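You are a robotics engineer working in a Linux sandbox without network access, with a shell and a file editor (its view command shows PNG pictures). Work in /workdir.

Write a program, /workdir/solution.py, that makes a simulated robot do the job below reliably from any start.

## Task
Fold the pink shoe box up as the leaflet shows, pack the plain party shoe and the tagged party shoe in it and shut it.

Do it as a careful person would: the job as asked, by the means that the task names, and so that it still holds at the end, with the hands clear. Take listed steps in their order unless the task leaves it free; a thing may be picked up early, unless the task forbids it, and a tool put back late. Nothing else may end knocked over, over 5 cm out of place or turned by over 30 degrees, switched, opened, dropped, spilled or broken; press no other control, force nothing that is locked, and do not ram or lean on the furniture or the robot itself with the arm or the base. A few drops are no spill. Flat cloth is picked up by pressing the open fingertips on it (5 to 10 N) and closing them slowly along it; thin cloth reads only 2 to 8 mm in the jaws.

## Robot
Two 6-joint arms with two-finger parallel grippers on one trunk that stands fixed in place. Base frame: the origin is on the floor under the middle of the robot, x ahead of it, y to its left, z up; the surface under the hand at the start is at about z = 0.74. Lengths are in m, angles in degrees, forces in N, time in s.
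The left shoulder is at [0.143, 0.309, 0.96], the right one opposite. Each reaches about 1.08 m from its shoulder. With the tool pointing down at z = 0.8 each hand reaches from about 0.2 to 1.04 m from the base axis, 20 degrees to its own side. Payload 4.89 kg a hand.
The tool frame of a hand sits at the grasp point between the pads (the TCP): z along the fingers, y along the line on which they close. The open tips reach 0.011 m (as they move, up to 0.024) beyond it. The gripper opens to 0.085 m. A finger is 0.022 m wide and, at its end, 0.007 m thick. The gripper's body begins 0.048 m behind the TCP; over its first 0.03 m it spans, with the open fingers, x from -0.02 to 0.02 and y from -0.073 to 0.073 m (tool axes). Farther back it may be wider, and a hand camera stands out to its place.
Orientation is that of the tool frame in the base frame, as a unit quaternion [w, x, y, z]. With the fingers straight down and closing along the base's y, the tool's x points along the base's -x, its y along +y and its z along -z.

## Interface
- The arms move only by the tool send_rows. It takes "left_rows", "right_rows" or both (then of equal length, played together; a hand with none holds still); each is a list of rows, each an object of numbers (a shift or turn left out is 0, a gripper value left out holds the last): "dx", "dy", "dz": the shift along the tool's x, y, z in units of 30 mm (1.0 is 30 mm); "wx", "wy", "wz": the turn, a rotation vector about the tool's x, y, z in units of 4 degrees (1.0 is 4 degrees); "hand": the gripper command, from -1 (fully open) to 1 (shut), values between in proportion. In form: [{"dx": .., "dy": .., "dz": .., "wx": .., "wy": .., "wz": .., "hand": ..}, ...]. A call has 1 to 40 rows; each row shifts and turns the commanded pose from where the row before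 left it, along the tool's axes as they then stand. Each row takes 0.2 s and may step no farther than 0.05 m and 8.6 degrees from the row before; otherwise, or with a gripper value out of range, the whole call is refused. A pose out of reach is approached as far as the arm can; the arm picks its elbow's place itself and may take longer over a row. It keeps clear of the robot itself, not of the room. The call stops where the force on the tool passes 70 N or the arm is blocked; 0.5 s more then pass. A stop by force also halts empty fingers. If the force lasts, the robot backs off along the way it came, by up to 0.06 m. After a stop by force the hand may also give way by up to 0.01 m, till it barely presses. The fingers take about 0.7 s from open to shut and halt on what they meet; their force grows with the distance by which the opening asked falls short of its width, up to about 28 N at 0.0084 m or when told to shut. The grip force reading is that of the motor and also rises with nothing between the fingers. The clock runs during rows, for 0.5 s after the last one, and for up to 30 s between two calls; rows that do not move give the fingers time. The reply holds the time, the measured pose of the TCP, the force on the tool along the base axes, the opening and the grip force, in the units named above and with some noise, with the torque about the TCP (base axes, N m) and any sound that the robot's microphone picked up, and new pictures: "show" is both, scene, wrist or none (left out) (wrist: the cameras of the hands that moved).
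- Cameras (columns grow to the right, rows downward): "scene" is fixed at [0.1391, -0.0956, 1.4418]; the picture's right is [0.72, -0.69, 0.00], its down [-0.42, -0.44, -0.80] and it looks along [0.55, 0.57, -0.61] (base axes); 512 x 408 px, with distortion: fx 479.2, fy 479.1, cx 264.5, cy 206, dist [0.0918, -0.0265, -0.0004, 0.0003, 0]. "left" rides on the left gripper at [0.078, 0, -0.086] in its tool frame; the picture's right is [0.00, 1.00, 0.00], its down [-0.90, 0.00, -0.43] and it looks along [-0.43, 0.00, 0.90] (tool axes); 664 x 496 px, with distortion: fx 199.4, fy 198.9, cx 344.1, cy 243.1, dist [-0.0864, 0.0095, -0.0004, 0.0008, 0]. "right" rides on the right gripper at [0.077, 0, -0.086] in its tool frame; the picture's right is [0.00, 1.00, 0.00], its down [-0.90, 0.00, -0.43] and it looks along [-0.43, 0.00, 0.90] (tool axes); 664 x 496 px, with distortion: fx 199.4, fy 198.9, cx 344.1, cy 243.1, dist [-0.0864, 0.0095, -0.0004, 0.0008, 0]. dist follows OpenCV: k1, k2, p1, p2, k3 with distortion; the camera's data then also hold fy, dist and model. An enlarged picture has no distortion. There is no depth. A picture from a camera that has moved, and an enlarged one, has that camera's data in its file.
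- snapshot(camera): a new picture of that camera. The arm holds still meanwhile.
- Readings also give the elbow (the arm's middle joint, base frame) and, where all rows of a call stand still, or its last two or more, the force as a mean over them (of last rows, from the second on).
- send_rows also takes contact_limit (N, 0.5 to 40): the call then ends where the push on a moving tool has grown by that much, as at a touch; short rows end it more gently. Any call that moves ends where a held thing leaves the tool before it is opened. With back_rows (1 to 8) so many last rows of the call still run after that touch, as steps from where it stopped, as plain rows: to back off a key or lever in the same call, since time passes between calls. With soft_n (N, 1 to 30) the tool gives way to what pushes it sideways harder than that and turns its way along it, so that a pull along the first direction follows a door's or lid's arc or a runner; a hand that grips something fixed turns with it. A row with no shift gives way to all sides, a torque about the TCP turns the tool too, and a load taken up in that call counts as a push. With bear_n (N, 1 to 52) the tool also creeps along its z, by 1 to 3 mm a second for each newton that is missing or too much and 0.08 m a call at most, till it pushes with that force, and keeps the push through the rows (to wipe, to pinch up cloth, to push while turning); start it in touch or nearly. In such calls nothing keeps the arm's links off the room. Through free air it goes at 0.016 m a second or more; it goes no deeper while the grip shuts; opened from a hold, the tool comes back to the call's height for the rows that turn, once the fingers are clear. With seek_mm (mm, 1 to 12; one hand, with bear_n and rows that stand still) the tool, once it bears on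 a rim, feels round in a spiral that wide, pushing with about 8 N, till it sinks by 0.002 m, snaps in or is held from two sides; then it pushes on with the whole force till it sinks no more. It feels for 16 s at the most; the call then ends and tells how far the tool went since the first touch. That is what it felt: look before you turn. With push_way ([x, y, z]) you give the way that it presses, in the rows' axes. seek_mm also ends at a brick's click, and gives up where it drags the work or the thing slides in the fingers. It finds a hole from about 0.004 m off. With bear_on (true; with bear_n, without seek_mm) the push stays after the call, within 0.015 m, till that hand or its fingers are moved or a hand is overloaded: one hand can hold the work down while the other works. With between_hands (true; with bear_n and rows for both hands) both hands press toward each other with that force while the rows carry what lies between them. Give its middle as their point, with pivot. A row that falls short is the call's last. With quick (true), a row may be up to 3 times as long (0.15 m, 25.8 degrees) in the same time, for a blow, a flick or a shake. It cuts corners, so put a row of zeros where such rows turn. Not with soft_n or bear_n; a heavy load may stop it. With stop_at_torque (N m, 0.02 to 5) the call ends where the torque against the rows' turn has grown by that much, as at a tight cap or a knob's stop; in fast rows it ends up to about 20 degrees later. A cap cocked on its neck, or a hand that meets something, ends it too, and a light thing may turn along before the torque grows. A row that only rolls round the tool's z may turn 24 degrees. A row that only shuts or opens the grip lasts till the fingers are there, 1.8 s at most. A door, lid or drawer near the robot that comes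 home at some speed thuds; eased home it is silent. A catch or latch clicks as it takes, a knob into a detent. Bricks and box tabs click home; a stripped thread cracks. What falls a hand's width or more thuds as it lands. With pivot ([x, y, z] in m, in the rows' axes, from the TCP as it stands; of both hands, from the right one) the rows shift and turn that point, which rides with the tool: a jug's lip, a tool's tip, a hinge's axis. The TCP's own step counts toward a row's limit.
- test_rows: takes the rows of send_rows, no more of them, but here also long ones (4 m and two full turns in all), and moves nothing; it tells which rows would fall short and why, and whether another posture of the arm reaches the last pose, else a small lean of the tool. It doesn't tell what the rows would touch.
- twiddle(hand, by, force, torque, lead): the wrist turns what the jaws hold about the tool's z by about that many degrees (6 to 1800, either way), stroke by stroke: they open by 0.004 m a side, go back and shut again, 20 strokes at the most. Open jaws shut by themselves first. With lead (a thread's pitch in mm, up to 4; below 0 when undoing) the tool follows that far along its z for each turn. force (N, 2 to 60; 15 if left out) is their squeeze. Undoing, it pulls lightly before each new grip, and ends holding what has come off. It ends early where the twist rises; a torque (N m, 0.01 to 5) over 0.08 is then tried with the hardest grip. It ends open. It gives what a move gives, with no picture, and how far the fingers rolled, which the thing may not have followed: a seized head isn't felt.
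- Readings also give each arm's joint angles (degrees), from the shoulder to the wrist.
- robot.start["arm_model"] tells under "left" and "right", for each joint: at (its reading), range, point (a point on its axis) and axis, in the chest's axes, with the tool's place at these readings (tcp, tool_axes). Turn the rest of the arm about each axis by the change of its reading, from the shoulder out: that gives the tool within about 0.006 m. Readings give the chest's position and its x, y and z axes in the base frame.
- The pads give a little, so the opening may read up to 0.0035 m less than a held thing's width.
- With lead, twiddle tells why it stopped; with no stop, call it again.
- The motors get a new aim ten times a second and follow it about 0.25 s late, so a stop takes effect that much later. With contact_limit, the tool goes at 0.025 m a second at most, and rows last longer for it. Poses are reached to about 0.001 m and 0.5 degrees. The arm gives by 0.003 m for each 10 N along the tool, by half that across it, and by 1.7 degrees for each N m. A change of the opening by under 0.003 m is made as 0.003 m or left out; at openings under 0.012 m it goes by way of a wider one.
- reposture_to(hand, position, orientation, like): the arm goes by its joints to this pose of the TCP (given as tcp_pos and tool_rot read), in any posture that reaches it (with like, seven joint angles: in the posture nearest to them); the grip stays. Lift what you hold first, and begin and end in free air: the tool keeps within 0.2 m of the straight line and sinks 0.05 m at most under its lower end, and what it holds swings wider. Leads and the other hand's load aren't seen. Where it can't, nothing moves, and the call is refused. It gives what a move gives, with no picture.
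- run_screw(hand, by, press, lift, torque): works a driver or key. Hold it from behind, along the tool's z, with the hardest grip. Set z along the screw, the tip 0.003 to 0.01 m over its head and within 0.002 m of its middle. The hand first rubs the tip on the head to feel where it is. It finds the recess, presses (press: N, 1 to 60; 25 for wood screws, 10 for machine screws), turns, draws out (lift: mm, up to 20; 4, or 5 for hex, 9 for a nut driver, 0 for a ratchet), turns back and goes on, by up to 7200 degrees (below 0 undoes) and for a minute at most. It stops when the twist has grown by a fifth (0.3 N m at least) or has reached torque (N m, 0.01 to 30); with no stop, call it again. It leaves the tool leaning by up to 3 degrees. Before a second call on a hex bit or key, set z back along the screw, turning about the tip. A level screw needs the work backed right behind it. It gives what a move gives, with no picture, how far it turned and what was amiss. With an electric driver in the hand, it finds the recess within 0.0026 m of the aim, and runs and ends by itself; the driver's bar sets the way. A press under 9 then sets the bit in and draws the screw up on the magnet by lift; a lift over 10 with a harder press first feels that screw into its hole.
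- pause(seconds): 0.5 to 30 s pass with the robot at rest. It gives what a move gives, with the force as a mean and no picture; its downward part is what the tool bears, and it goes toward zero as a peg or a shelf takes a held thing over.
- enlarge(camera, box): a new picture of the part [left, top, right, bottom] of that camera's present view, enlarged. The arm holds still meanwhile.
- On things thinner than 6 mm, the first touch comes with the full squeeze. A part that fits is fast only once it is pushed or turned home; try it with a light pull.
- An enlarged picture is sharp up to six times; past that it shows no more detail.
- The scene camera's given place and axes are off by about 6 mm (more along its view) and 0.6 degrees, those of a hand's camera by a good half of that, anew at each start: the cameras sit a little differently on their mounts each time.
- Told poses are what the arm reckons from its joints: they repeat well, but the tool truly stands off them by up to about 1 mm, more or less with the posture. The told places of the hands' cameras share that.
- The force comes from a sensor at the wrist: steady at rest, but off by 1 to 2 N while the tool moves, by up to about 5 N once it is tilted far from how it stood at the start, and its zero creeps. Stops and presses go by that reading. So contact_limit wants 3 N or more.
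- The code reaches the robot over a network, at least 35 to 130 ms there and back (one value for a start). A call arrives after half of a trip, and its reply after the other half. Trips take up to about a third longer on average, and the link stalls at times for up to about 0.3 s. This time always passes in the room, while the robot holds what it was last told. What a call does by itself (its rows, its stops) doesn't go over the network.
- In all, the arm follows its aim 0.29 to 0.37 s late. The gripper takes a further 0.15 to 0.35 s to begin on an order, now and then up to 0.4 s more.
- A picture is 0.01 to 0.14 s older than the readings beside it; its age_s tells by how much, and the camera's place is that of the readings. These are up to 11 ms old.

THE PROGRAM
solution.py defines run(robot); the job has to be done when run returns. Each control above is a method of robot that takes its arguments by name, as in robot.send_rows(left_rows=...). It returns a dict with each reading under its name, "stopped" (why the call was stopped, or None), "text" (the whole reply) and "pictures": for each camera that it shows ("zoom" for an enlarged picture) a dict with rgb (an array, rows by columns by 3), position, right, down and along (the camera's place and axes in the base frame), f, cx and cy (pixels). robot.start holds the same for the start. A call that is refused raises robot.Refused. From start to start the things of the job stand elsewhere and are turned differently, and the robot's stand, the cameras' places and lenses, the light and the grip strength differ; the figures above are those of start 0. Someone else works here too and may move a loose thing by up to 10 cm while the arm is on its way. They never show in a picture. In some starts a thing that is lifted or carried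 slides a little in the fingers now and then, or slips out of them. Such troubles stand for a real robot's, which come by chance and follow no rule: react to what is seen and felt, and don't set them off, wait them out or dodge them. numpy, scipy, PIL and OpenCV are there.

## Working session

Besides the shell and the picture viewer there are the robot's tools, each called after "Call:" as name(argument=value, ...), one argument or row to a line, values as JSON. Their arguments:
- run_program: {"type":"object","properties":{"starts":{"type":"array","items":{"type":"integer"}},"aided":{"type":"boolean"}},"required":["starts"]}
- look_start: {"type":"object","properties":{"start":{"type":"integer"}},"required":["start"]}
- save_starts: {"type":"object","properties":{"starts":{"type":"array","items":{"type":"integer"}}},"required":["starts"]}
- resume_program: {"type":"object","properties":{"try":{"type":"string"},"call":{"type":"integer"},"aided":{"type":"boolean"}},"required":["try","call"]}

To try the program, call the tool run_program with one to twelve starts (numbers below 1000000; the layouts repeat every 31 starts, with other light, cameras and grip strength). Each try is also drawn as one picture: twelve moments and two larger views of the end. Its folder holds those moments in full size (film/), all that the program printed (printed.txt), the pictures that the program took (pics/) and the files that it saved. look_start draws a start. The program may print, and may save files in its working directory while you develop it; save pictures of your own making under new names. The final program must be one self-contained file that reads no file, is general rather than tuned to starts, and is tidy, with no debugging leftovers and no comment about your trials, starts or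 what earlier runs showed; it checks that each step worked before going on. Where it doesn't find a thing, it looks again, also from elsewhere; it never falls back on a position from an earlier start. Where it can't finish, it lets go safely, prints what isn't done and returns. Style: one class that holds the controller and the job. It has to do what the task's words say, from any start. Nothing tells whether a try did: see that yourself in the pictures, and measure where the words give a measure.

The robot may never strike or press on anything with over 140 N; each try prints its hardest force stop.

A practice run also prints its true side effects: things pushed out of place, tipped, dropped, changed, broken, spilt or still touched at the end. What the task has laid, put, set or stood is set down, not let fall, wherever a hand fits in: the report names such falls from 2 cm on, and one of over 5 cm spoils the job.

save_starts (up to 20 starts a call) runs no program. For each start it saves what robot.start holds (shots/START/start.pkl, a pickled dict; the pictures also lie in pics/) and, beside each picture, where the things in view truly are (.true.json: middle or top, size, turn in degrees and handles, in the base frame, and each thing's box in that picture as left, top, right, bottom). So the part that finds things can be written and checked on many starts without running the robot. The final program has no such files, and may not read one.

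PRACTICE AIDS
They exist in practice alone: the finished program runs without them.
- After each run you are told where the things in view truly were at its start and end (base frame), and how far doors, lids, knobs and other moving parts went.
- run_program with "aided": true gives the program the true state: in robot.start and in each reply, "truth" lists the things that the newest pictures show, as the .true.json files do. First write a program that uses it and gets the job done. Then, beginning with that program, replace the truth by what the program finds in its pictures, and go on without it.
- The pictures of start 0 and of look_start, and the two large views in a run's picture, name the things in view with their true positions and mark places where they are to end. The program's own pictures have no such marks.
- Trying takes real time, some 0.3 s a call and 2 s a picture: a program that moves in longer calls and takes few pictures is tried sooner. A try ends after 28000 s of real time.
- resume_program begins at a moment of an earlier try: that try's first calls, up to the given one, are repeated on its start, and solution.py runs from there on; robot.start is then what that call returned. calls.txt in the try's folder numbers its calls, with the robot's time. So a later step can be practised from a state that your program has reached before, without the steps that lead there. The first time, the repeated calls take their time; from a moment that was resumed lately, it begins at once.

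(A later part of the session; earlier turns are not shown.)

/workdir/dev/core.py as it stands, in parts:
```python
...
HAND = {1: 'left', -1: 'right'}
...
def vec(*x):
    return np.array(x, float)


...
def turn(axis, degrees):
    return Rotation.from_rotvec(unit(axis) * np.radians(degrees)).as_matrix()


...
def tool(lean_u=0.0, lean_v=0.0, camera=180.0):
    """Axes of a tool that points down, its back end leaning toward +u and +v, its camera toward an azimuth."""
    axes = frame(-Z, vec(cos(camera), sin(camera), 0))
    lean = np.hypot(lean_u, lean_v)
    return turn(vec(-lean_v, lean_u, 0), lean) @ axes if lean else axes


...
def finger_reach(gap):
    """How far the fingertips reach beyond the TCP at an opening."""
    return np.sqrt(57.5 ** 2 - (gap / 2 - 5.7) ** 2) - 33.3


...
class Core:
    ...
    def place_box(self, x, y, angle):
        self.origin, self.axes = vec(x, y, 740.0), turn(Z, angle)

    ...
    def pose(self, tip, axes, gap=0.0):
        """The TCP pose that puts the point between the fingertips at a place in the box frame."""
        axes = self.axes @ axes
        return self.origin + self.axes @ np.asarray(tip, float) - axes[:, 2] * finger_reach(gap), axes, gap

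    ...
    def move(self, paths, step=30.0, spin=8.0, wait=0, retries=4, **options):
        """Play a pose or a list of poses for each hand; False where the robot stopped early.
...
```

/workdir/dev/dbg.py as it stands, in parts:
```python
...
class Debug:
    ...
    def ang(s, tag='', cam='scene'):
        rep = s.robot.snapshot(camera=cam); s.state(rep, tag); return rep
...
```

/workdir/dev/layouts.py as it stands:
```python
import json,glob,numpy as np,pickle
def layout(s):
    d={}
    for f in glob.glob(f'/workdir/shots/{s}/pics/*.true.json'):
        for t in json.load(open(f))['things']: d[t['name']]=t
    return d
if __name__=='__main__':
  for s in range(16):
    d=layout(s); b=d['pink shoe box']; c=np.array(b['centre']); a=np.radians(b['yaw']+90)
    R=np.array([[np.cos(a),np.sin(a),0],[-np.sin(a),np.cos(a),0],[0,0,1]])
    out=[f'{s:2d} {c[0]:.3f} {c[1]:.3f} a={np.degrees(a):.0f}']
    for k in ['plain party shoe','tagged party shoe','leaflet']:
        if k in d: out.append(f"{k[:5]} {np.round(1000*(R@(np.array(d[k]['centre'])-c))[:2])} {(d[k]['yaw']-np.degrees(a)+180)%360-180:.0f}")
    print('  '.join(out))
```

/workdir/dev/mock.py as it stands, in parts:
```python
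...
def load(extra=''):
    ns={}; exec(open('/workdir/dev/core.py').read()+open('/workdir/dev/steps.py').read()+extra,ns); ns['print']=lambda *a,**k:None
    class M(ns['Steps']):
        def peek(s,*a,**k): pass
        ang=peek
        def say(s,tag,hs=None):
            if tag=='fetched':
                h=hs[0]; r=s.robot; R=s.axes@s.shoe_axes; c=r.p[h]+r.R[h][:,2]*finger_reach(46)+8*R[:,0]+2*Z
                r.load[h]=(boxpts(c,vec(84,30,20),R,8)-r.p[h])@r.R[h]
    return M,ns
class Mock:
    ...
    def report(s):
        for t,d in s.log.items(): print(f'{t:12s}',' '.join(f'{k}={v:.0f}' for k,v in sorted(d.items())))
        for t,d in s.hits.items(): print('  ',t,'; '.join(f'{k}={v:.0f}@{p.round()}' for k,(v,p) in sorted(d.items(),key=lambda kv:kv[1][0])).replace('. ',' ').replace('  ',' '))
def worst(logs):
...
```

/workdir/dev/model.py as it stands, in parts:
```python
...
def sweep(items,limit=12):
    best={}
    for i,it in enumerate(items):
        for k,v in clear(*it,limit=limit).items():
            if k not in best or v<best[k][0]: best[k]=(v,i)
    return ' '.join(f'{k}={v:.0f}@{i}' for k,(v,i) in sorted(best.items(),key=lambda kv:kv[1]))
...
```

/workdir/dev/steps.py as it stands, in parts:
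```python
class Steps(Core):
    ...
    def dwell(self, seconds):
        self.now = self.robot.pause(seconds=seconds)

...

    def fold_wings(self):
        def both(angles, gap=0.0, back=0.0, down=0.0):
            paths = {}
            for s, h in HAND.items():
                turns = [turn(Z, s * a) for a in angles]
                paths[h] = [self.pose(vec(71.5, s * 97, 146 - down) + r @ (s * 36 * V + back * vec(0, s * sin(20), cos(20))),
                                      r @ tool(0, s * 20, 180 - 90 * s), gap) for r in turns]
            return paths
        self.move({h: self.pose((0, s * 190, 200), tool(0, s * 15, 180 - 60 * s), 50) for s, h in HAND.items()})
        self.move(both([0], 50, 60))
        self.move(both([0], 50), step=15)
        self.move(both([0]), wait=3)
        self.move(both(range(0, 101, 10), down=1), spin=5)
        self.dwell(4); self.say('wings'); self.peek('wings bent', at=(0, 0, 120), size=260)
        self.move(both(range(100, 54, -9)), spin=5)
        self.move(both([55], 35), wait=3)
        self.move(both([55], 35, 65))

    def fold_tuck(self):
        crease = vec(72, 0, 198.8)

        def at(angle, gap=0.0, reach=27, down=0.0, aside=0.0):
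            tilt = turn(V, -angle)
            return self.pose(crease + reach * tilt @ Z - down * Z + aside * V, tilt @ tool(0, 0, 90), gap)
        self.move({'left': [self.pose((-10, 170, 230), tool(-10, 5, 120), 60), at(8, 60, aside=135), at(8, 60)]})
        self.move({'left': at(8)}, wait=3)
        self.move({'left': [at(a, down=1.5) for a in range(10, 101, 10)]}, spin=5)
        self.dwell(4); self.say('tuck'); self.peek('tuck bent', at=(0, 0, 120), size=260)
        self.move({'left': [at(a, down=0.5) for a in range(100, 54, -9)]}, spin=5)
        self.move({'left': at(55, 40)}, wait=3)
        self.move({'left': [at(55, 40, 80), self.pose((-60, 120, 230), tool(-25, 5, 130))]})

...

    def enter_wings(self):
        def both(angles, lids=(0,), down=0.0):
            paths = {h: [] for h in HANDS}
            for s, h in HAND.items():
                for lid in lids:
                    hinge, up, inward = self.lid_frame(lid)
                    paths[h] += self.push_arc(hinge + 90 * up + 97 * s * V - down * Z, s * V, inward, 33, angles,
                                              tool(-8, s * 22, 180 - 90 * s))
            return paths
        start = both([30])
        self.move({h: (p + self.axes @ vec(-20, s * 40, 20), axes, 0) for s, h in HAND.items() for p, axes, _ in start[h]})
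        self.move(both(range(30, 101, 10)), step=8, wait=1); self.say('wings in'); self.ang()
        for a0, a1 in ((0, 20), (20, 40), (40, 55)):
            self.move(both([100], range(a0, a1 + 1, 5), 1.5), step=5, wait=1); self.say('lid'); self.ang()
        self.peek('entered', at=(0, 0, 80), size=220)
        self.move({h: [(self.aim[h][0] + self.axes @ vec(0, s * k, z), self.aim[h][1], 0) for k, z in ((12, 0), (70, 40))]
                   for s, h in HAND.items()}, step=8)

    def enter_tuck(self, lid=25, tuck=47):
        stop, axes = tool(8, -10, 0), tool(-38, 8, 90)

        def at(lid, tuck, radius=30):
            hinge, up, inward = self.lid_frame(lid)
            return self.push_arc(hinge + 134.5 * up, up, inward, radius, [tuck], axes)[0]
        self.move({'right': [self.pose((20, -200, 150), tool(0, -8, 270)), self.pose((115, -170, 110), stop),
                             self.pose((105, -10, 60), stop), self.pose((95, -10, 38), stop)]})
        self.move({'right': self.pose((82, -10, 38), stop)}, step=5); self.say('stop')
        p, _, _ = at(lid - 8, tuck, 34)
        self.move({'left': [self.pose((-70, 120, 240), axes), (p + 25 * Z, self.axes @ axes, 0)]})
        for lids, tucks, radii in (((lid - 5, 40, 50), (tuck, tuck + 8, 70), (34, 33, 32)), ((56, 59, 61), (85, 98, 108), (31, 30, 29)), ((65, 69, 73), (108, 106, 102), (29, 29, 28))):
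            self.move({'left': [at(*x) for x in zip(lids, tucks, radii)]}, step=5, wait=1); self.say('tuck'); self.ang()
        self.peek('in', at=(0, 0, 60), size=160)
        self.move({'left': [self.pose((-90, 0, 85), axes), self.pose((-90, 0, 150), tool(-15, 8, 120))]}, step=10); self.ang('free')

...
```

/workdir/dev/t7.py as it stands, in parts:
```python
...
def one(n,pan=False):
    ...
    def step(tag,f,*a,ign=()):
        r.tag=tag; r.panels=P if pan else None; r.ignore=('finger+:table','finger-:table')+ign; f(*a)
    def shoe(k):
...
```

View /workdir/pics/sheet.png

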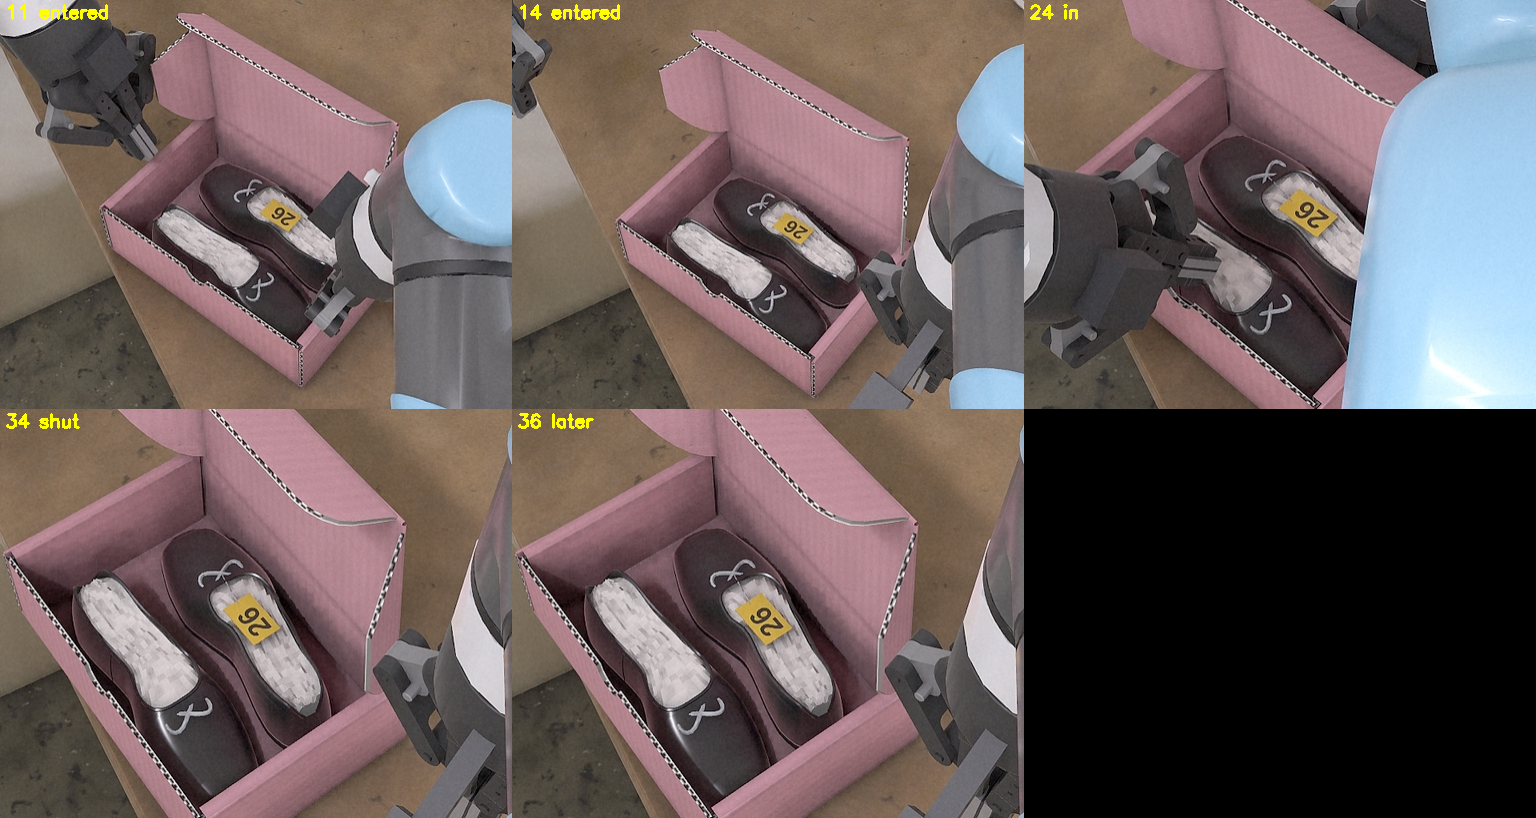

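```bash
cd /workdir; python3 - <<'EOF'
s=open('dev/steps.py').read()
a=s.index('    def fold_wings('); b=s.index('    def fold_tuck(')
s=s[:a]+'''    def wing_grip(self, side, wing, lid=0.0, gap=0.0, back=0.0):
        """The pose of a hand that pinches a wing of the lid."""
        twist, shut = turn(Z, side * wing), turn(V, -lid)
        axes = twist @ tool(0, side * self.PHI, 180 - 90 * side)
        tip = vec(0, side * 97, 72) + twist @ (side * 38 * V) - back * axes[:, 2]
        return self.pose(vec(70.5, 0, 64.3) + shut @ tip - np.interp(lid, (0, 15), (0.5, 2)) * Z, shut @ axes, gap)
    PHI, SHUT = 22, 40

    def fold_wings(self):
        def both(*poses):
            return {h: [self.wing_grip(s, *p) for p in poses] for s, h in HAND.items()}
        self.move({h: self.pose((0, s * 190, 200), tool(0, s * 15, 180 - 60 * s), 50) for s, h in HAND.items()})
        self.move(both((0, 0, 50, 70)))
        self.move(both((0, 0, 50)), step=15)
        self.move(both((0,)), wait=3)
        self.move(both(*((a,) for a in range(0, 91, 10))), spin=5); self.say('wings'); self.ang()
        self.move(both(*((90, a) for a in range(0, self.SHUT + 1, 5))), spin=3); self.say('lid')
        self.dwell(8); self.peek('lid', at=(0, 0, 80), size=240)
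        self.move(both((90, self.SHUT - 5, 0)), spin=3)
        self.move(both((90, self.SHUT - 5, 22)), wait=3); self.say('open'); self.ang()
        self.move(both((90, self.SHUT - 5, 22, 70)), step=15)

'''+s[b:]
a=s.index('    def enter_wings('); b=s.index('    def enter_tuck(')
s=s[:a]+s[b:]
open('dev/steps.py','w').write(s)
EOF
cat > dev/t8.py <<'EOF'
from mock import *
from multiprocessing import Pool
M,ns=load()
WALL=dict(zip(range(1,16),np.array([475,440,455,490,450,470,425,415,440,490,510,470,460,385,465])+10))
A=[float(x) for x in sys.argv[1:]]
M.PHI=A[1]; M.SHUT=int(A[2])
def one(n,pan=False):
    r=Mock(n); d=M(r); r.ctl=d; d.place_box(*r.c[:2],-45.); d.place_box(*(d.origin+d.axes@np.clip(d.axes.T@(vec(A[3],-20,740)-d.origin),(-50,-70,0),(A[4],30,0)))[:2],A[0])
    P=dict(FW=90,BW=90,RFE=90,LFE=90,RBE=90,LBE=90,ROW=90,RWT=90,RIW=90,LOW=90,LWT=90,LIW=90)
    def step(tag,f,*a,ign=()):
        r.tag=tag; r.panels=P if pan else None; r.ignore=('finger+:table','finger-:table')+ign; f(*a)
    step('park',d.park,1,-1)
    step('tuck',d.fold_tuck,ign=(':T',)); P.update(T=47); step('park3',d.park,1); d.origin+=d.axes@(22*U)
    r.panels=None; r.tag='wings'; d.fold_wings(); P.update(LLW=88,RLW=88,L=28); step('park2',d.park,1,-1)
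    step('enter',d.enter_tuck,ign=('finger+:T','finger-:T')); P.update(L=88,T=90); step('press',d.press_lid)
    for t in r.log.values(): t['wallv']-=WALL[n]; t.pop('low')
    if pan:
        r.log={}; r.report()
        for lid in (0,M.SHUT):
            for w in ((0,45,90) if lid==0 else (90,)):
                p,R,g=d.wing_grip(1,w,lid); R=d.axes.T@R
                print(lid,w,sweep([(d.axes.T@(p-d.origin)+R[:,2]*finger_reach(0),R,g,dict(P,L=lid,T=47,LLW=w,RLW=w)) for g in (3,22)]))
    return n,r.log
with Pool(2) as p:
    if len(A)>5: x=p.apply_async(one,(10,True))
    worst(dict(p.map(one,range(1,16))))
    if len(A)>5: x.get()
EOF
python3 dev/t8.py -22 22 40 590 20 1 2>&1 | cut -c1-400
```

```text
   enter r finger+:BW=1@[ 82 -10 38.]; r finger-:BW=1@[ 82 -10 38.]; r link:L=4@[ 82 -10 38.]; r finger+:L=5@[ 82 -10 38.]; r finger-:L=5@[ 82 -10 38.]; l finger-:FW=7@[-66 -0 76.]; r plug:L=10@[ 82 -10 38.]
   press l finger+:L=0@[-41 -0 70.]; l finger-:L=0@[-41 -0 70.]
0 0 finger-:LLW=0@0 link:LLW=1@0 finger+:LLW=2@0
0 45 finger-:LLW=0@0 link:LLW=0@0 finger+:LLW=1@0
0 90 finger-:LLW=0@0 finger+:LLW=0@0 link:LLW=1@0 body:T=3@1
40 90 finger-:LLW=0@0 finger+:LLW=0@0 link:LLW=1@0 body:T=5@1
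park         arms=281(1) elb=31(11) errl=0(2) errr=0(4) j5=82(9) j6=136(14) leafu=227(3) wallv=-107(9)
tuck         arms=102(1) elb=44(11) errl=0(1) j5=77(11) j6=74(14) leafu=19(11) wallv=-109(9)
park3        arms=238(6) elb=48(11) errl=0(14) j5=79(14) j6=116(14) leafu=-155(11) wallv=-107(9)
wings        arms=60(11) elb=32(11) errl=0(12) errr=0(4) j5=40(14) j6=65(14) leafu=163(11) wallv=-17(9)
park2        arms=89(14) elb=29(11) errl=0(12) errr=0(1) j5=48(14) j6=124(14) leafu=20(11) wallv=-97(9)
enter        arms=59(9) elb=34(11) errl=0(14) errr=0(5) j5=71(14) j6=11(9) leafu=265(11) wallv=-107(9)
press        arms=58(9) elb=33(11) errl=0(4) errr=0(11) j5=77(5) j6=23(9) leafu=230(11) wallv=-97(9)
```

```bash
cd /workdir; ls dev; cat dev/core.py
```

```text
chk.py
core.py
dbg.py
e10.py
e11.py
geo.py
layouts.py
mk.sh
mock.py
model.py
rect.py
sheet.py
steps.py
t1.py
t2.py
t3.py
t4.py
t5.py
t6.py
t7.py
t8.py
tops.py
tops2.py
import re

import numpy as np
import cv2
from scipy.spatial.transform import Rotation

HANDS = ('left', 'right')
HAND = {1: 'left', -1: 'right'}
U, V, Z = np.eye(3)


def vec(*x):
    return np.array(x, float)


def unit(v):
    return np.asarray(v, float) / np.linalg.norm(v)


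def sin(a):
    return np.sin(np.radians(a))


def cos(a):
    return np.cos(np.radians(a))


def turn(axis, degrees):
    return Rotation.from_rotvec(unit(axis) * np.radians(degrees)).as_matrix()


def frame(z, x):
    z = unit(z)
    x = unit(x - z * (x @ z))
    return np.column_stack([x, np.cross(z, x), z])


def tool(lean_u=0.0, lean_v=0.0, camera=180.0):
    """Axes of a tool that points down, its back end leaning toward +u and +v, its camera toward an azimuth."""
    axes = frame(-Z, vec(cos(camera), sin(camera), 0))
    lean = np.hypot(lean_u, lean_v)
    return turn(vec(-lean_v, lean_u, 0), lean) @ axes if lean else axes


def swing(first, last, count):
    """Orientations from one to another on which the camera never faces ahead, where the wrist has its stop."""
    ends = []
    for axes in (first, last):
        across = np.cross(-Z, axes[:, 2])
        lean = across * np.arctan2(np.linalg.norm(across), -axes[2, 2]) / max(np.linalg.norm(across), 1e-9)
        x = Rotation.from_rotvec(-lean).apply(axes[:, 0])
        ends.append([*lean, np.arctan2(x[1], x[0]) % (2 * np.pi)])
    way = np.linspace(*ends, count + 1)
    return Rotation.from_rotvec(way[:, :3]) * Rotation.from_rotvec(way[:, 3:] * Z) * Rotation.from_rotvec(np.pi * U)


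def finger_reach(gap):
    """How far the fingertips reach beyond the TCP at an opening."""
    return np.sqrt(57.5 ** 2 - (gap / 2 - 5.7) ** 2) - 33.3


def project(cam, points):
    d = points - 1000 * np.asarray(cam['position'])
    depth = d @ cam['along']
    x, y = d @ cam['right'] / depth, d @ cam['down'] / depth
    if 'dist' in cam:
        k1, k2, p1, p2, k3 = cam['dist']
        r2 = x * x + y * y
        g = 1 + r2 * (k1 + r2 * (k2 + r2 * k3))
        x, y = x * g + 2 * p1 * x * y + p2 * (r2 + 2 * x * x), y * g + p1 * (r2 + 2 * y * y) + 2 * p2 * x * y
    return np.stack([cam['f'] * x + cam['cx'], cam.get('fy', cam['f']) * y + cam['cy']], -1)


class Core:
    def __init__(self, robot):
        self.robot = robot
        self.now = robot.start
        self.aim, self.clicks = {}, 0
        self.gap = {h: min(85.0, 1000 * self.now[h + '_gripper_width']) for h in HANDS}
        for h in HANDS:
            self.resync(h)
        self.origin, self.axes = np.zeros(3), np.eye(3)

    def place_box(self, x, y, angle):
        self.origin, self.axes = vec(x, y, 740.0), turn(Z, angle)

    def measured(self, h):
        w, x, y, z = self.now[h + '_tool_rot']
        return 1000 * np.array(self.now[h + '_tcp_pos']), Rotation.from_quat([x, y, z, w]).as_matrix()

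    def resync(self, h):
        self.aim[h] = self.measured(h)

    def width(self, h):
        return 1000 * self.now[h + '_gripper_width']

    def tip(self, h):
        p, axes = self.measured(h)
        return self.axes.T @ (p + axes[:, 2] * finger_reach(self.width(h)) - self.origin)

    def force(self, h):
        return self.axes.T @ np.array(self.now[h + '_force'])

    def pose(self, tip, axes, gap=0.0):
        """The TCP pose that puts the point between the fingertips at a place in the box frame."""
        axes = self.axes @ axes
        return self.origin + self.axes @ np.asarray(tip, float) - axes[:, 2] * finger_reach(gap), axes, gap

    def rows(self, paths, step, spin):
        """The rows for each hand, and for each row the number of the pose that it heads for."""
        at = {h: self.aim[h] + (self.gap[h],) for h in paths}
        rows, heads = {h: [] for h in paths}, []
        for i, goal in enumerate(dict(zip(paths, poses)) for poses in zip(*paths.values())):
            count = max(1, *(int(np.ceil(np.linalg.norm(goal[h][0] - at[h][0]) / step - 1e-6)) for h in paths))
            while True:
                turns = {h: swing(at[h][1], goal[h][1], count) for h in paths}
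                largest = max(np.degrees((r[:-1].inv() * r[1:]).magnitude().max()) for r in turns.values())
                if largest <= spin:
                    break
                count = int(np.ceil(count * largest / spin))
            for h, r in turns.items():
                shifts = r[:-1].inv().apply((goal[h][0] - at[h][0]) / count / 30)
                twists = (r[:-1].inv() * r[1:]).as_rotvec(degrees=True) / 4
                hands = np.clip(1 - 2 * np.linspace(at[h][2], goal[h][2], count + 1)[1:] / 85, -1, 1)
                rows[h] += [dict(zip(('dx', 'dy', 'dz', 'wx', 'wy', 'wz', 'hand'), values))
                            for values in np.column_stack([shifts, twists, hands]).tolist()]
            at = goal
            heads += [i] * count
        return rows, heads

    def move(self, paths, step=30.0, spin=8.0, wait=0, retries=4, **options):
        """Play a pose or a list of poses for each hand; False where the robot stopped early.

        Card that slides between the fingers makes the robot stop as if a load had slipped out, and the move goes on.
        """
        paths = {h: p if isinstance(p, list) else [p] for h, p in paths.items()}
        count = max(map(len, paths.values()))
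        paths = {h: p + p[-1:] * (count - len(p)) for h, p in paths.items()}
        rows, heads = self.rows(paths, step, spin)
        for h, p in paths.items():
            rows[h] += [{}] * wait
            self.aim[h], self.gap[h] = p[-1][:2], p[-1][2]
        for i in range(0, len(heads) + wait, 40):
            self.now = self.robot.send_rows(**{h + '_rows': r[i:i + 40] for h, r in rows.items()}, **options)
            self.clicks += self.now['text'].count('click')
            stop = self.now['stopped'] or ''
            if stop or 'out of reach' in self.now['text']:
                row = re.search(r'row (\d+)', stop)
                head = heads[min(i + int(row.group(1)) - 1, len(heads) - 1)] if row else 0
                for h, p in paths.items():
                    self.resync(h)
                    self.gap[h] = p[head][2]
                if retries and 'left the tool' in stop:
                    return self.move({h: p[head:] for h, p in paths.items()}, step, spin, wait, retries - 1, **options)
                return False
        return True

    def grip(self, h, gap):
        self.move({h: self.aim[h] + (gap,)}, wait=2)
        return self.width(h)

    def shift(self, h, by, **options):
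        """Shift a hand that may be pressing on something, and take its aim anew in free air."""
        goal = self.aim[h][0] + self.axes @ by, self.aim[h][1], self.gap[h]
        self.move({h: goal}, **options)
        self.resync(h)

    def bear(self, h, newtons, seconds, stay=False):
        """Push straight down with a force."""
        for _ in range(4):
            self.now = self.robot.send_rows(**{h + '_rows': [{}] * round(5 * seconds)}, bear_n=newtons, bear_on=stay,
                                            push_way=(self.aim[h][1].T @ -Z).tolist())
            self.clicks += self.now['text'].count('click')
            self.resync(h)
            if 'left the tool' not in (self.now['stopped'] or ''):
                break

    def press(self, h, tip, axes, newtons):
        """Set the fingertips on a flat part of the card and leave them pressing there."""
        self.move({h: self.pose(tip + 30 * Z, axes)}, step=25, wait=1)
        self.resync(h)
        self.move({h: self.pose(tip + 8 * Z, axes)}, step=25)
        self.bear(h, newtons, 1.6, stay=True)
```

```bash
cd /workdir; cat dev/steps.py
```

```text
class Steps(Core):
    def against(self, point, normal, axes):
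        """The pose in which the shut fingertips touch the card, whose middle plane holds the point, from the normal's side."""
        stand = 1.3 + 11 * abs(normal @ axes[:, 0]) + 5.5 * abs(normal @ axes[:, 1])
        return self.pose(point + stand * normal, axes)

    def push_arc(self, hinge, out, up, radius, angles, axes):
        """Poses that push a flap, which lies along out and folds toward up, through the angles."""
        return [self.against(hinge + radius * (cos(a) * out + sin(a) * up), sin(a) * out - cos(a) * up, axes)
                for a in angles]

    def hook_arc(self, hinge, out, length, depth, angles, axes):
        """Poses that fold a flap up with a finger that leans outward and reaches so far under its free edge."""
        slope = np.degrees(np.arctan2(-axes[2, 2], -axes[:, 2] @ out)) + 7
        poses = []
        for a in angles:
            b = max(a, slope)
            edge = hinge + length * (cos(a) * out + sin(a) * Z)
            under = min(depth, (edge[2] - 8) / sin(b))
            poses.append(self.against(edge - under * (cos(b) * out + sin(b) * Z), sin(b) * out - cos(b) * Z, axes))
        return poses

    def pick_up_edge(self, h, hinge, out, length, axes, newtons, angle):
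        """Lift the free edge of a flat flap by the friction of an upright finger that is pushed against it."""
        def at(r, z):
            return self.pose(hinge + (r + 11) * out + z * Z, axes)
        self.move({h: [at(length + 9, 40), at(length + 9, 7)]}, step=25)
        rest = self.force(h)
        self.move({h: at(length + 9, -4)}, step=2, contact_limit=3)
        low = self.tip(h)[2] - 0.5
        reach = length - newtons / 5
        for _ in range(4):
            self.move({h: at(reach, low)}, step=2, wait=2)
            push = (self.force(h) - rest) @ out
            if push > newtons - 1.5:
                break
            reach -= min(4, (newtons - push) / 3)
        centre = (self.tip(h) - hinge) @ out - 11 - length
        radius = reach - centre
        rise = np.r_[1:4, 4:10:1.5, 10:angle + 1:2.5]
        self.move({h: [at(centre + radius * cos(a), low + radius * sin(a)) for a in rise]}, wait=2)
        print('lifted', push, self.force(h) - rest, 'centre', centre); self.ang('lifted')
        self.dwell(3)
        self.move({h: at(length + 14, length * sin(angle) * 0.9)}, step=10)
        self.resync(h)

    def dwell(self, seconds):
        self.now = self.robot.pause(seconds=seconds)

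    def raise_front(self):
        self.move({'left': self.pose((-152, -30, 70), tool(0.5, 0, 180)), 'right': self.pose((40, -30, 70), tool(0, -30))})
        self.press('right', vec(40, -30, 2.6), tool(0, -30), 40)
        self.pick_up_edge('left', vec(-69, -30, 0), -U, 63, tool(0.5, 0, 180), 18, 50)
        axes, hinge = tool(-35, 0, 270), vec(-69, 30, 1.3)
        self.move({'left': [self.pose((-155, 30, 30), axes), self.pose((-145, 30, 8), axes)]})
        self.move({'left': self.hook_arc(hinge, -U, 63, 15, range(10, 131, 10), axes)}, step=7)
        self.move({'left': self.push_arc(hinge, -U, Z, 50, (140, 150, 160), axes)}, step=5)
        self.dwell(12); self.say('front bent')
        self.move({'left': self.push_arc(hinge, -U, Z, 50, (140, 120, 100, 80, 70), axes) + [self.pose((-105, 30, 90), axes)]}, step=12)
        self.shift('right', 100 * Z)
        self.resync('left')

    def front_grip(self, h, angle, lean, offset=35):
        """The tip's place and the axes for a pinch on the front wall, which stands at the angle."""
        side = 1 if h == 'left' else -1
        tilt = turn(V, angle - 90)
        return vec(-69, side * offset, 1.3) + 32 * tilt @ Z, tilt @ tool(0, side * lean, 180 - 90 * side)

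    def hold_front(self, h, angle=83, lean=15):
        tip, axes = self.front_grip(h, angle, lean)
        self.move({h: [self.pose(tip - 70 * axes[:, 2], axes, 35), self.pose(tip, axes, 35)]})
        self.move({h: self.pose(tip, axes)}, wait=3)
        self.held = tip, axes

    def let_go(self, h):
        tip, axes = self.held
        self.move({h: self.pose(tip, axes, 30)}, wait=3)
        self.move({h: self.pose(tip - 70 * axes[:, 2], axes, 30)})

    def carry(self, rotation, pivot, shift=0):
        tip, axes = self.held
        return self.pose(pivot + rotation @ (tip - pivot) + shift, rotation @ axes)

    def raise_back(self):
        side = tool(0, -60, 120)
        self.move({'right': [self.pose((120, -100, 170), tool(0, -35, 150)), self.pose((285, -140, 150), side)]})
        self.hold_front('left', 80, lean=0)
        roll = [self.carry(turn(U, -18 * k) @ turn(V, -5 * k), vec(-67, 238, 0)) for k in np.linspace(0, 1, 5)]
        self.move({'left': roll}, step=8, wait=1)
        self.move({'right': [self.pose((285, -135, 85), side), self.pose((285, -64, 48), side)]}, step=20)
        self.move({'left': roll[::-1]}, step=8)
        self.let_go('left')
        self.move({'left': self.pose((-15, -20, 100), tool(-20, 0, 180))})
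        self.press('left', vec(-15, -20, 2.6), tool(-20, 0, 180), 35)
        hinge = vec(69, -64, 1.3)
        self.move({'right': self.push_arc(hinge, U, Z, 218, range(20, 106, 5), side)}, step=20)
        self.dwell(4)
        self.move({'right': self.push_arc(hinge, U, Z, 218, range(100, 39, -10), side)}, step=25)
        self.shift('left', 110 * Z)
        self.move({'left': self.pose((-10, 205, 100), tool(-25, 10, 135))})
        self.press('left', vec(-10, 205, 2.6), tool(-25, 10, 135), 35)
        sweep = []
        for a in range(50, 141, 10):
            k = np.interp(a, (90, 140), (0, 1))
            axes = tool(15 * k, 40 * k - 60, 120)
            sweep += self.push_arc(hinge + 34 * k * V, U, Z, 218, [a], axes)
        self.move({'right': sweep}, step=20)
        hinge = hinge + 34 * V
        self.move({'right': self.push_arc(hinge, U, Z, 52, [138], axes)}, step=8); self.say('slid')
        self.move({'right': self.push_arc(hinge, U, Z, 52, (145, 152, 160, 168), axes)}, step=4)
        self.dwell(12); self.say('back bent'); self.ang('back bent')
        back = [self.push_arc(hinge, U, Z, 52, [a], tool(np.interp(a, (85, 140), (45, 15)), -30, 120))[0] for a in range(150, 79, -10)]
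        self.move({'right': back + [self.pose((130, -190, 70), tool(30, -30, 120)), self.pose((110, -240, 170), tool(0, -30, 150))]}, step=20)
        self.shift('left', 110 * Z)

    def hold_base(self, side):
        axes = tool(0, side * 15, 180 - 90 * side)
        self.move({HAND[side]: self.pose((-40, side * 90, 120), axes)})
        self.press(HAND[side], vec(-4, side * 40, 2.6), axes, 40)

    def leave_base(self, side):
        self.shift(HAND[side], 25 * Z)
        self.shift(HAND[side], vec(-35, side * 40, 95))
        self.park(side)

    def hold_side(self, side):
        h, tip, axes = HAND[side], vec(-10, side * 105, 35), tool(-8)
        self.move({h: [self.pose(tip - 80 * axes[:, 2], axes, 35), self.pose(tip, axes, 35)]})
        self.move({h: self.pose(tip, axes)}, wait=3)
        self.held = tip, axes

    def slide_box(self, h, shift, angle):
        """Slide the box, which the hand holds, over the table."""
        self.move({h: [self.carry(turn(Z, k * angle), np.zeros(3), k * shift + Z) for k in np.linspace(0, 1, 7)]}, step=12, wait=2)
        self.origin, self.axes = self.origin + self.axes @ shift, self.axes @ turn(Z, angle)

    def ear_path(self, side, end, angles):
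        hinge = vec(end * 69, side * 105, 24)
        poses = []
        for a in angles:
            if end > 0:
                axes = tool(np.interp(a, (-30, 60), (4, -23)), side * np.interp(a, (40, 110), (27, 15)),
                            180 - side * np.interp(a, (40, 100), (90, 0)))
                radius = np.interp(a, (40, 90), (60, 46))
            else:
                axes = tool(np.interp(a, (70, 130), (-12, 5)), side * 15)
                radius = np.interp(a, (0, 70), (54, 46))
            poses += self.push_arc(hinge, side * V, -end * U, radius, [a], axes)
        return poses

    def fold_ear(self, side, end):
        h = HAND[side]
        path = self.ear_path(side, end, range(-40, 161, 10))
        p, axes, _ = path[0]
        out, up = self.axes @ V * side, 75 * Z
        self.move({h: [(p + up + 55 * out - 50 * (end + 1) * self.axes @ U, axes, 0), (p + up * 0.7 + 55 * out, axes, 0),
                       (p + 25 * out, axes, 0), path[0]]})
        self.move({h: path}, step=12)
        self.dwell(10)
        back = self.ear_path(side, end, range(150, 89, -10))
        p, axes, _ = back[-1]
        self.move({h: back + [(p + 28 * out, axes, 0), (p + 45 * out + up - 20 * self.axes @ U, axes, 0)]}, step=15)

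    def roll_path(self, side):
        """Poses in which one finger stands a side wall up and rolls it over while the other comes to lie behind it."""
        out, poses = side * V, []

        def way(angle):
            return cos(angle) * out + sin(angle) * Z

        def add(point, facing, lean, slant, gap=0, behind=None):
            axes, across, normal = turn(U, -side * lean) @ tool(-slant), way(-lean), way(facing - 90)
            finger = point + slant * U + normal * (1.3 + 11 * abs(normal @ axes[:, 0]) + 2.5 * abs(normal @ across))
            if behind:
                gap = (109.6 + behind - finger @ out) / cos(lean) - 3.5
            poses.append(self.pose(finger + (3.5 + gap / 2) * across, axes, gap))
        hinge = 108.3 * out + 1.3 * Z
        for outer, top, inner, radius, *hand in (
                (0, 0, 40, 27, 35, 15), (6, 5, 48, 26, 35, 15), (18, 8, 52, 26, 35, 15),
                (32, 8, 54, 26, 33, 20), (46, 8, 54, 27, 30, 26, 10), (60, 8, 54, 28, 27, 32, 25), (75, 8, 54, 29, 24, 37, 40),
                (90, 10, 55, 31, 20, 37, 55), (90, 30, 55, 33, 20, 37, 50), (90, 48, 56, 35, 18, 37, 0, 12),
                (90, 65, 57, 37, 13, 37, 0, 9), (90, 78, 60, 39, 7, 37, 0, 6), (90, 86, 68, 40, 2, 37, 0, 4),
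                (90, 88, 79, 40, 0, 37, 0, 2)):
            facing = outer + top + inner
            add(hinge + 63.2 * way(outer) + 6.7 * way(outer + top) + radius * way(facing), facing, *hand)
        return poses

    def fold_side(self, side):
        h = HAND[side]
        hinge, lift = vec(-4, side * 177, 0), tool(0, 0, 270)
        self.move({h: self.pose((-4, side * 250, 110), lift)})
        self.pick_up_edge(h, hinge, side * V, 61.2, lift, 15, 68); self.ang('rest')
        path = self.roll_path(side)
        axes = self.axes.T @ path[0][1]
        self.move({h: [self.pose((15, side * 265, 50), axes), self.pose((15, side * 245, 14), axes), path[0]]}, step=15)
        self.move({h: path[1:8]}, step=10)
        self.move({h: path[8:]}, step=5); self.ang('rolled')
        axes = tool(-37)
        self.move({h: self.pose((37, side * 105, 26), axes, 14)}, wait=2)
        self.leave_base(-side)
        self.grip(h, 9)
        self.clicks = 0
        for newtons in (42, 52):
            self.bear(h, newtons, 6); self.say(f'pressed {self.clicks}', [h]); self.ang()
            if self.clicks:
                break
        self.move({h: self.pose(self.tip(h) + 3 * Z, axes, 26)}, wait=3)
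        self.move({h: self.pose((-20, side * 105, 110), axes, 26)})
        self.park(side)

    def parked(self, side):
        return self.pose((-80, side * 200, 150), tool(0, side * 8, 180))

    def park(self, *sides):
        self.move({HAND[s]: self.parked(s) for s in sides}, wait=1)
        for s in sides:
            self.resync(HAND[s])

    def holding(self, place, heading, lean=0.0, gap=0.0):
        """The pose of a hand that holds by its waist a shoe with the middle of its sole at a place."""
        shoe = turn(Z, heading)
        return self.pose(np.asarray(place, float) - 8 * shoe[:, 0] + 18 * Z, shoe @ tool(-lean), 46)[:2] + (gap,)

    def fetch(self, side, place, heading, lean=0):
        h = HAND[side]
        back = turn(Z, heading) @ vec(-sin(lean), 0, cos(lean))
        self.move({h: [self.pose((-20, side * 250, 150), tool(), 80)]
                   + [self.holding(place + k * back + z * Z, heading, lean, 80) for k, z in ((90, 20), (45, 0), (0, 0))]})
        self.move({h: self.holding(place, heading, lean)}, wait=4)
        self.shoe_axes = turn(Z, heading); self.say('fetched', [h])
        self.move({h: self.holding(place + 12 * Z, heading, lean)})
        if lean:
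            stage = vec(100, side * 250, 0)
            self.move({h: [self.holding(stage + 12 * Z, 0, lean), self.holding(stage, 0, lean)]}, step=15)
            self.grip(h, 80)
            self.move({h: self.holding(stage + 70 * vec(-sin(lean), 0, cos(lean)), 0, lean, 80)})
            self.fetch(side, stage, 0)

    def stow(self, side, u, height):
        h, heading = HAND[side], -90 * side
        self.move({h: [self.holding((40, side * 250, 12), 0), self.holding((-25, side * 235, 40), 0),
                       self.holding((-35, side * 200, 82), heading / 2), self.holding((-30, side * 110, 82), heading),
                       self.holding((min(u, -12), 0, 82), heading), self.holding((u, 0, 60), heading)]}, step=20)
        self.move({h: self.holding((u, 0, 2.6 + height), heading)}, step=8, wait=2); self.say('down')
        self.move({h: self.holding((u, 0, 2.6 + height), heading, 0, 54)}, wait=3)
        self.move({h: [self.holding((u, 0, 45), heading, 0, 54), self.holding((min(u, -15), 0, 85), heading, 0, 54)]}, step=15)

    def push_back(self, side):
        h = HAND[side]
        self.move({h: [self.pose((-42, 0, 90), tool(-3, 0, 180)), self.pose((-44, 0, 22), tool(0, 0, 180))]})
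        self.move({h: self.pose((7, 0, 20), tool(-10, 0, 180))}, step=5, wait=1); self.say('pushed')
        self.move({h: [self.pose((-5, 0, 22), tool(-10, 0, 180)), self.pose((-30, 0, 110), tool(-10, 0, 180))]})

    def wing_grip(self, side, wing, lid=0.0, gap=0.0, back=0.0):
        """The pose of a hand that pinches a wing of the lid."""
        twist, shut = turn(Z, side * wing), turn(V, -lid)
        axes = twist @ tool(0, side * self.PHI, 180 - 90 * side)
        tip = vec(0, side * 97, 72) + twist @ (side * 38 * V) - back * axes[:, 2]
        return self.pose(vec(70.5, 0, 64.3) + shut @ tip - np.interp(lid, (0, 15), (0.5, 2)) * Z, shut @ axes, gap)
    PHI, SHUT = 22, 40

    def fold_wings(self):
        def both(*poses):
            return {h: [self.wing_grip(s, *p) for p in poses] for s, h in HAND.items()}
        self.move({h: self.pose((0, s * 190, 200), tool(0, s * 15, 180 - 60 * s), 50) for s, h in HAND.items()})
        self.move(both((0, 0, 50, 70)))
        self.move(both((0, 0, 50)), step=15)
        self.move(both((0,)), wait=3)
        self.move(both(*((a,) for a in range(0, 91, 10))), spin=5); self.say('wings'); self.ang()
        self.move(both(*((90, a) for a in range(0, self.SHUT + 1, 5))), spin=3); self.say('lid')
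        self.dwell(8); self.peek('lid', at=(0, 0, 80), size=240)
        self.move(both((90, self.SHUT - 5, 0)), spin=3)
        self.move(both((90, self.SHUT - 5, 22)), wait=3); self.say('open'); self.ang()
        self.move(both((90, self.SHUT - 5, 22, 70)), step=15)

    def fold_tuck(self):
        crease = vec(72, 0, 198.8)

        def at(angle, gap=0.0, reach=27, down=0.0, aside=0.0):
            tilt = turn(V, -angle)
            return self.pose(crease + reach * tilt @ Z - down * Z + aside * V, tilt @ tool(0, 0, 90), gap)
        self.move({'left': [self.pose((-10, 170, 230), tool(-10, 5, 120), 60), at(8, 60, aside=135), at(8, 60)]})
        self.move({'left': at(8)}, wait=3)
        self.move({'left': [at(a, down=1.5) for a in range(10, 101, 10)]}, spin=5)
        self.dwell(4); self.say('tuck'); self.peek('tuck bent', at=(0, 0, 120), size=260)
        self.move({'left': [at(a, down=0.5) for a in range(100, 54, -9)]}, spin=5)
        self.move({'left': at(55, 40)}, wait=3)
        self.move({'left': [at(55, 40, 80), self.pose((-60, 120, 230), tool(-25, 5, 130))]})

    def lid_frame(self, angle):
        """The lid's hinge, the way along the lid and the way in from it, with the lid closed by the angle."""
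        return vec(70.5, 0, 64.3), cos(angle) * Z - sin(angle) * U, -cos(angle) * U - sin(angle) * Z

    def enter_tuck(self, lid=25, tuck=47):
        stop, axes = tool(8, -10, 0), tool(-38, 8, 90)

        def at(lid, tuck, radius=30):
            hinge, up, inward = self.lid_frame(lid)
            return self.push_arc(hinge + 134.5 * up, up, inward, radius, [tuck], axes)[0]
        self.move({'right': [self.pose((20, -200, 150), tool(0, -8, 270)), self.pose((115, -170, 110), stop),
                             self.pose((105, -10, 60), stop), self.pose((95, -10, 38), stop)]})
        self.move({'right': self.pose((82, -10, 38), stop)}, step=5); self.say('stop')
        p, _, _ = at(lid - 8, tuck, 34)
        self.move({'left': [self.pose((-70, 120, 240), axes), (p + 25 * Z, self.axes @ axes, 0)]})
        for lids, tucks, radii in (((lid - 5, 40, 50), (tuck, tuck + 8, 70), (34, 33, 32)), ((56, 59, 61), (85, 98, 108), (31, 30, 29)), ((65, 69, 73), (108, 106, 102), (29, 29, 28))):
            self.move({'left': [at(*x) for x in zip(lids, tucks, radii)]}, step=5, wait=1); self.say('tuck'); self.ang()
        self.peek('in', at=(0, 0, 60), size=160)
        self.move({'left': [self.pose((-90, 0, 85), axes), self.pose((-90, 0, 150), tool(-15, 8, 120))]}, step=10); self.ang('free')

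    def press_lid(self):
        axes = tool(-10, 8, 120)
        hinge = self.lid_frame(0)[0]
        self.move({'left': self.pose((-30, 0, 150), axes)})
        self.move({'left': self.push_arc(hinge, Z, -U, 112, (62, 70, 76, 82, 86, 89, 91), axes)}, step=5, wait=2); self.say('shut'); self.ang()
        self.dwell(10)
        self.move({'left': self.pose((-42, 0, 130), axes)}, step=8)
        self.move({'right': [self.pose((105, -10, 50), tool(8, -10, 0)), self.pose((105, -60, 150), tool(0, -10, 300))]})
        self.park(1, -1)
```

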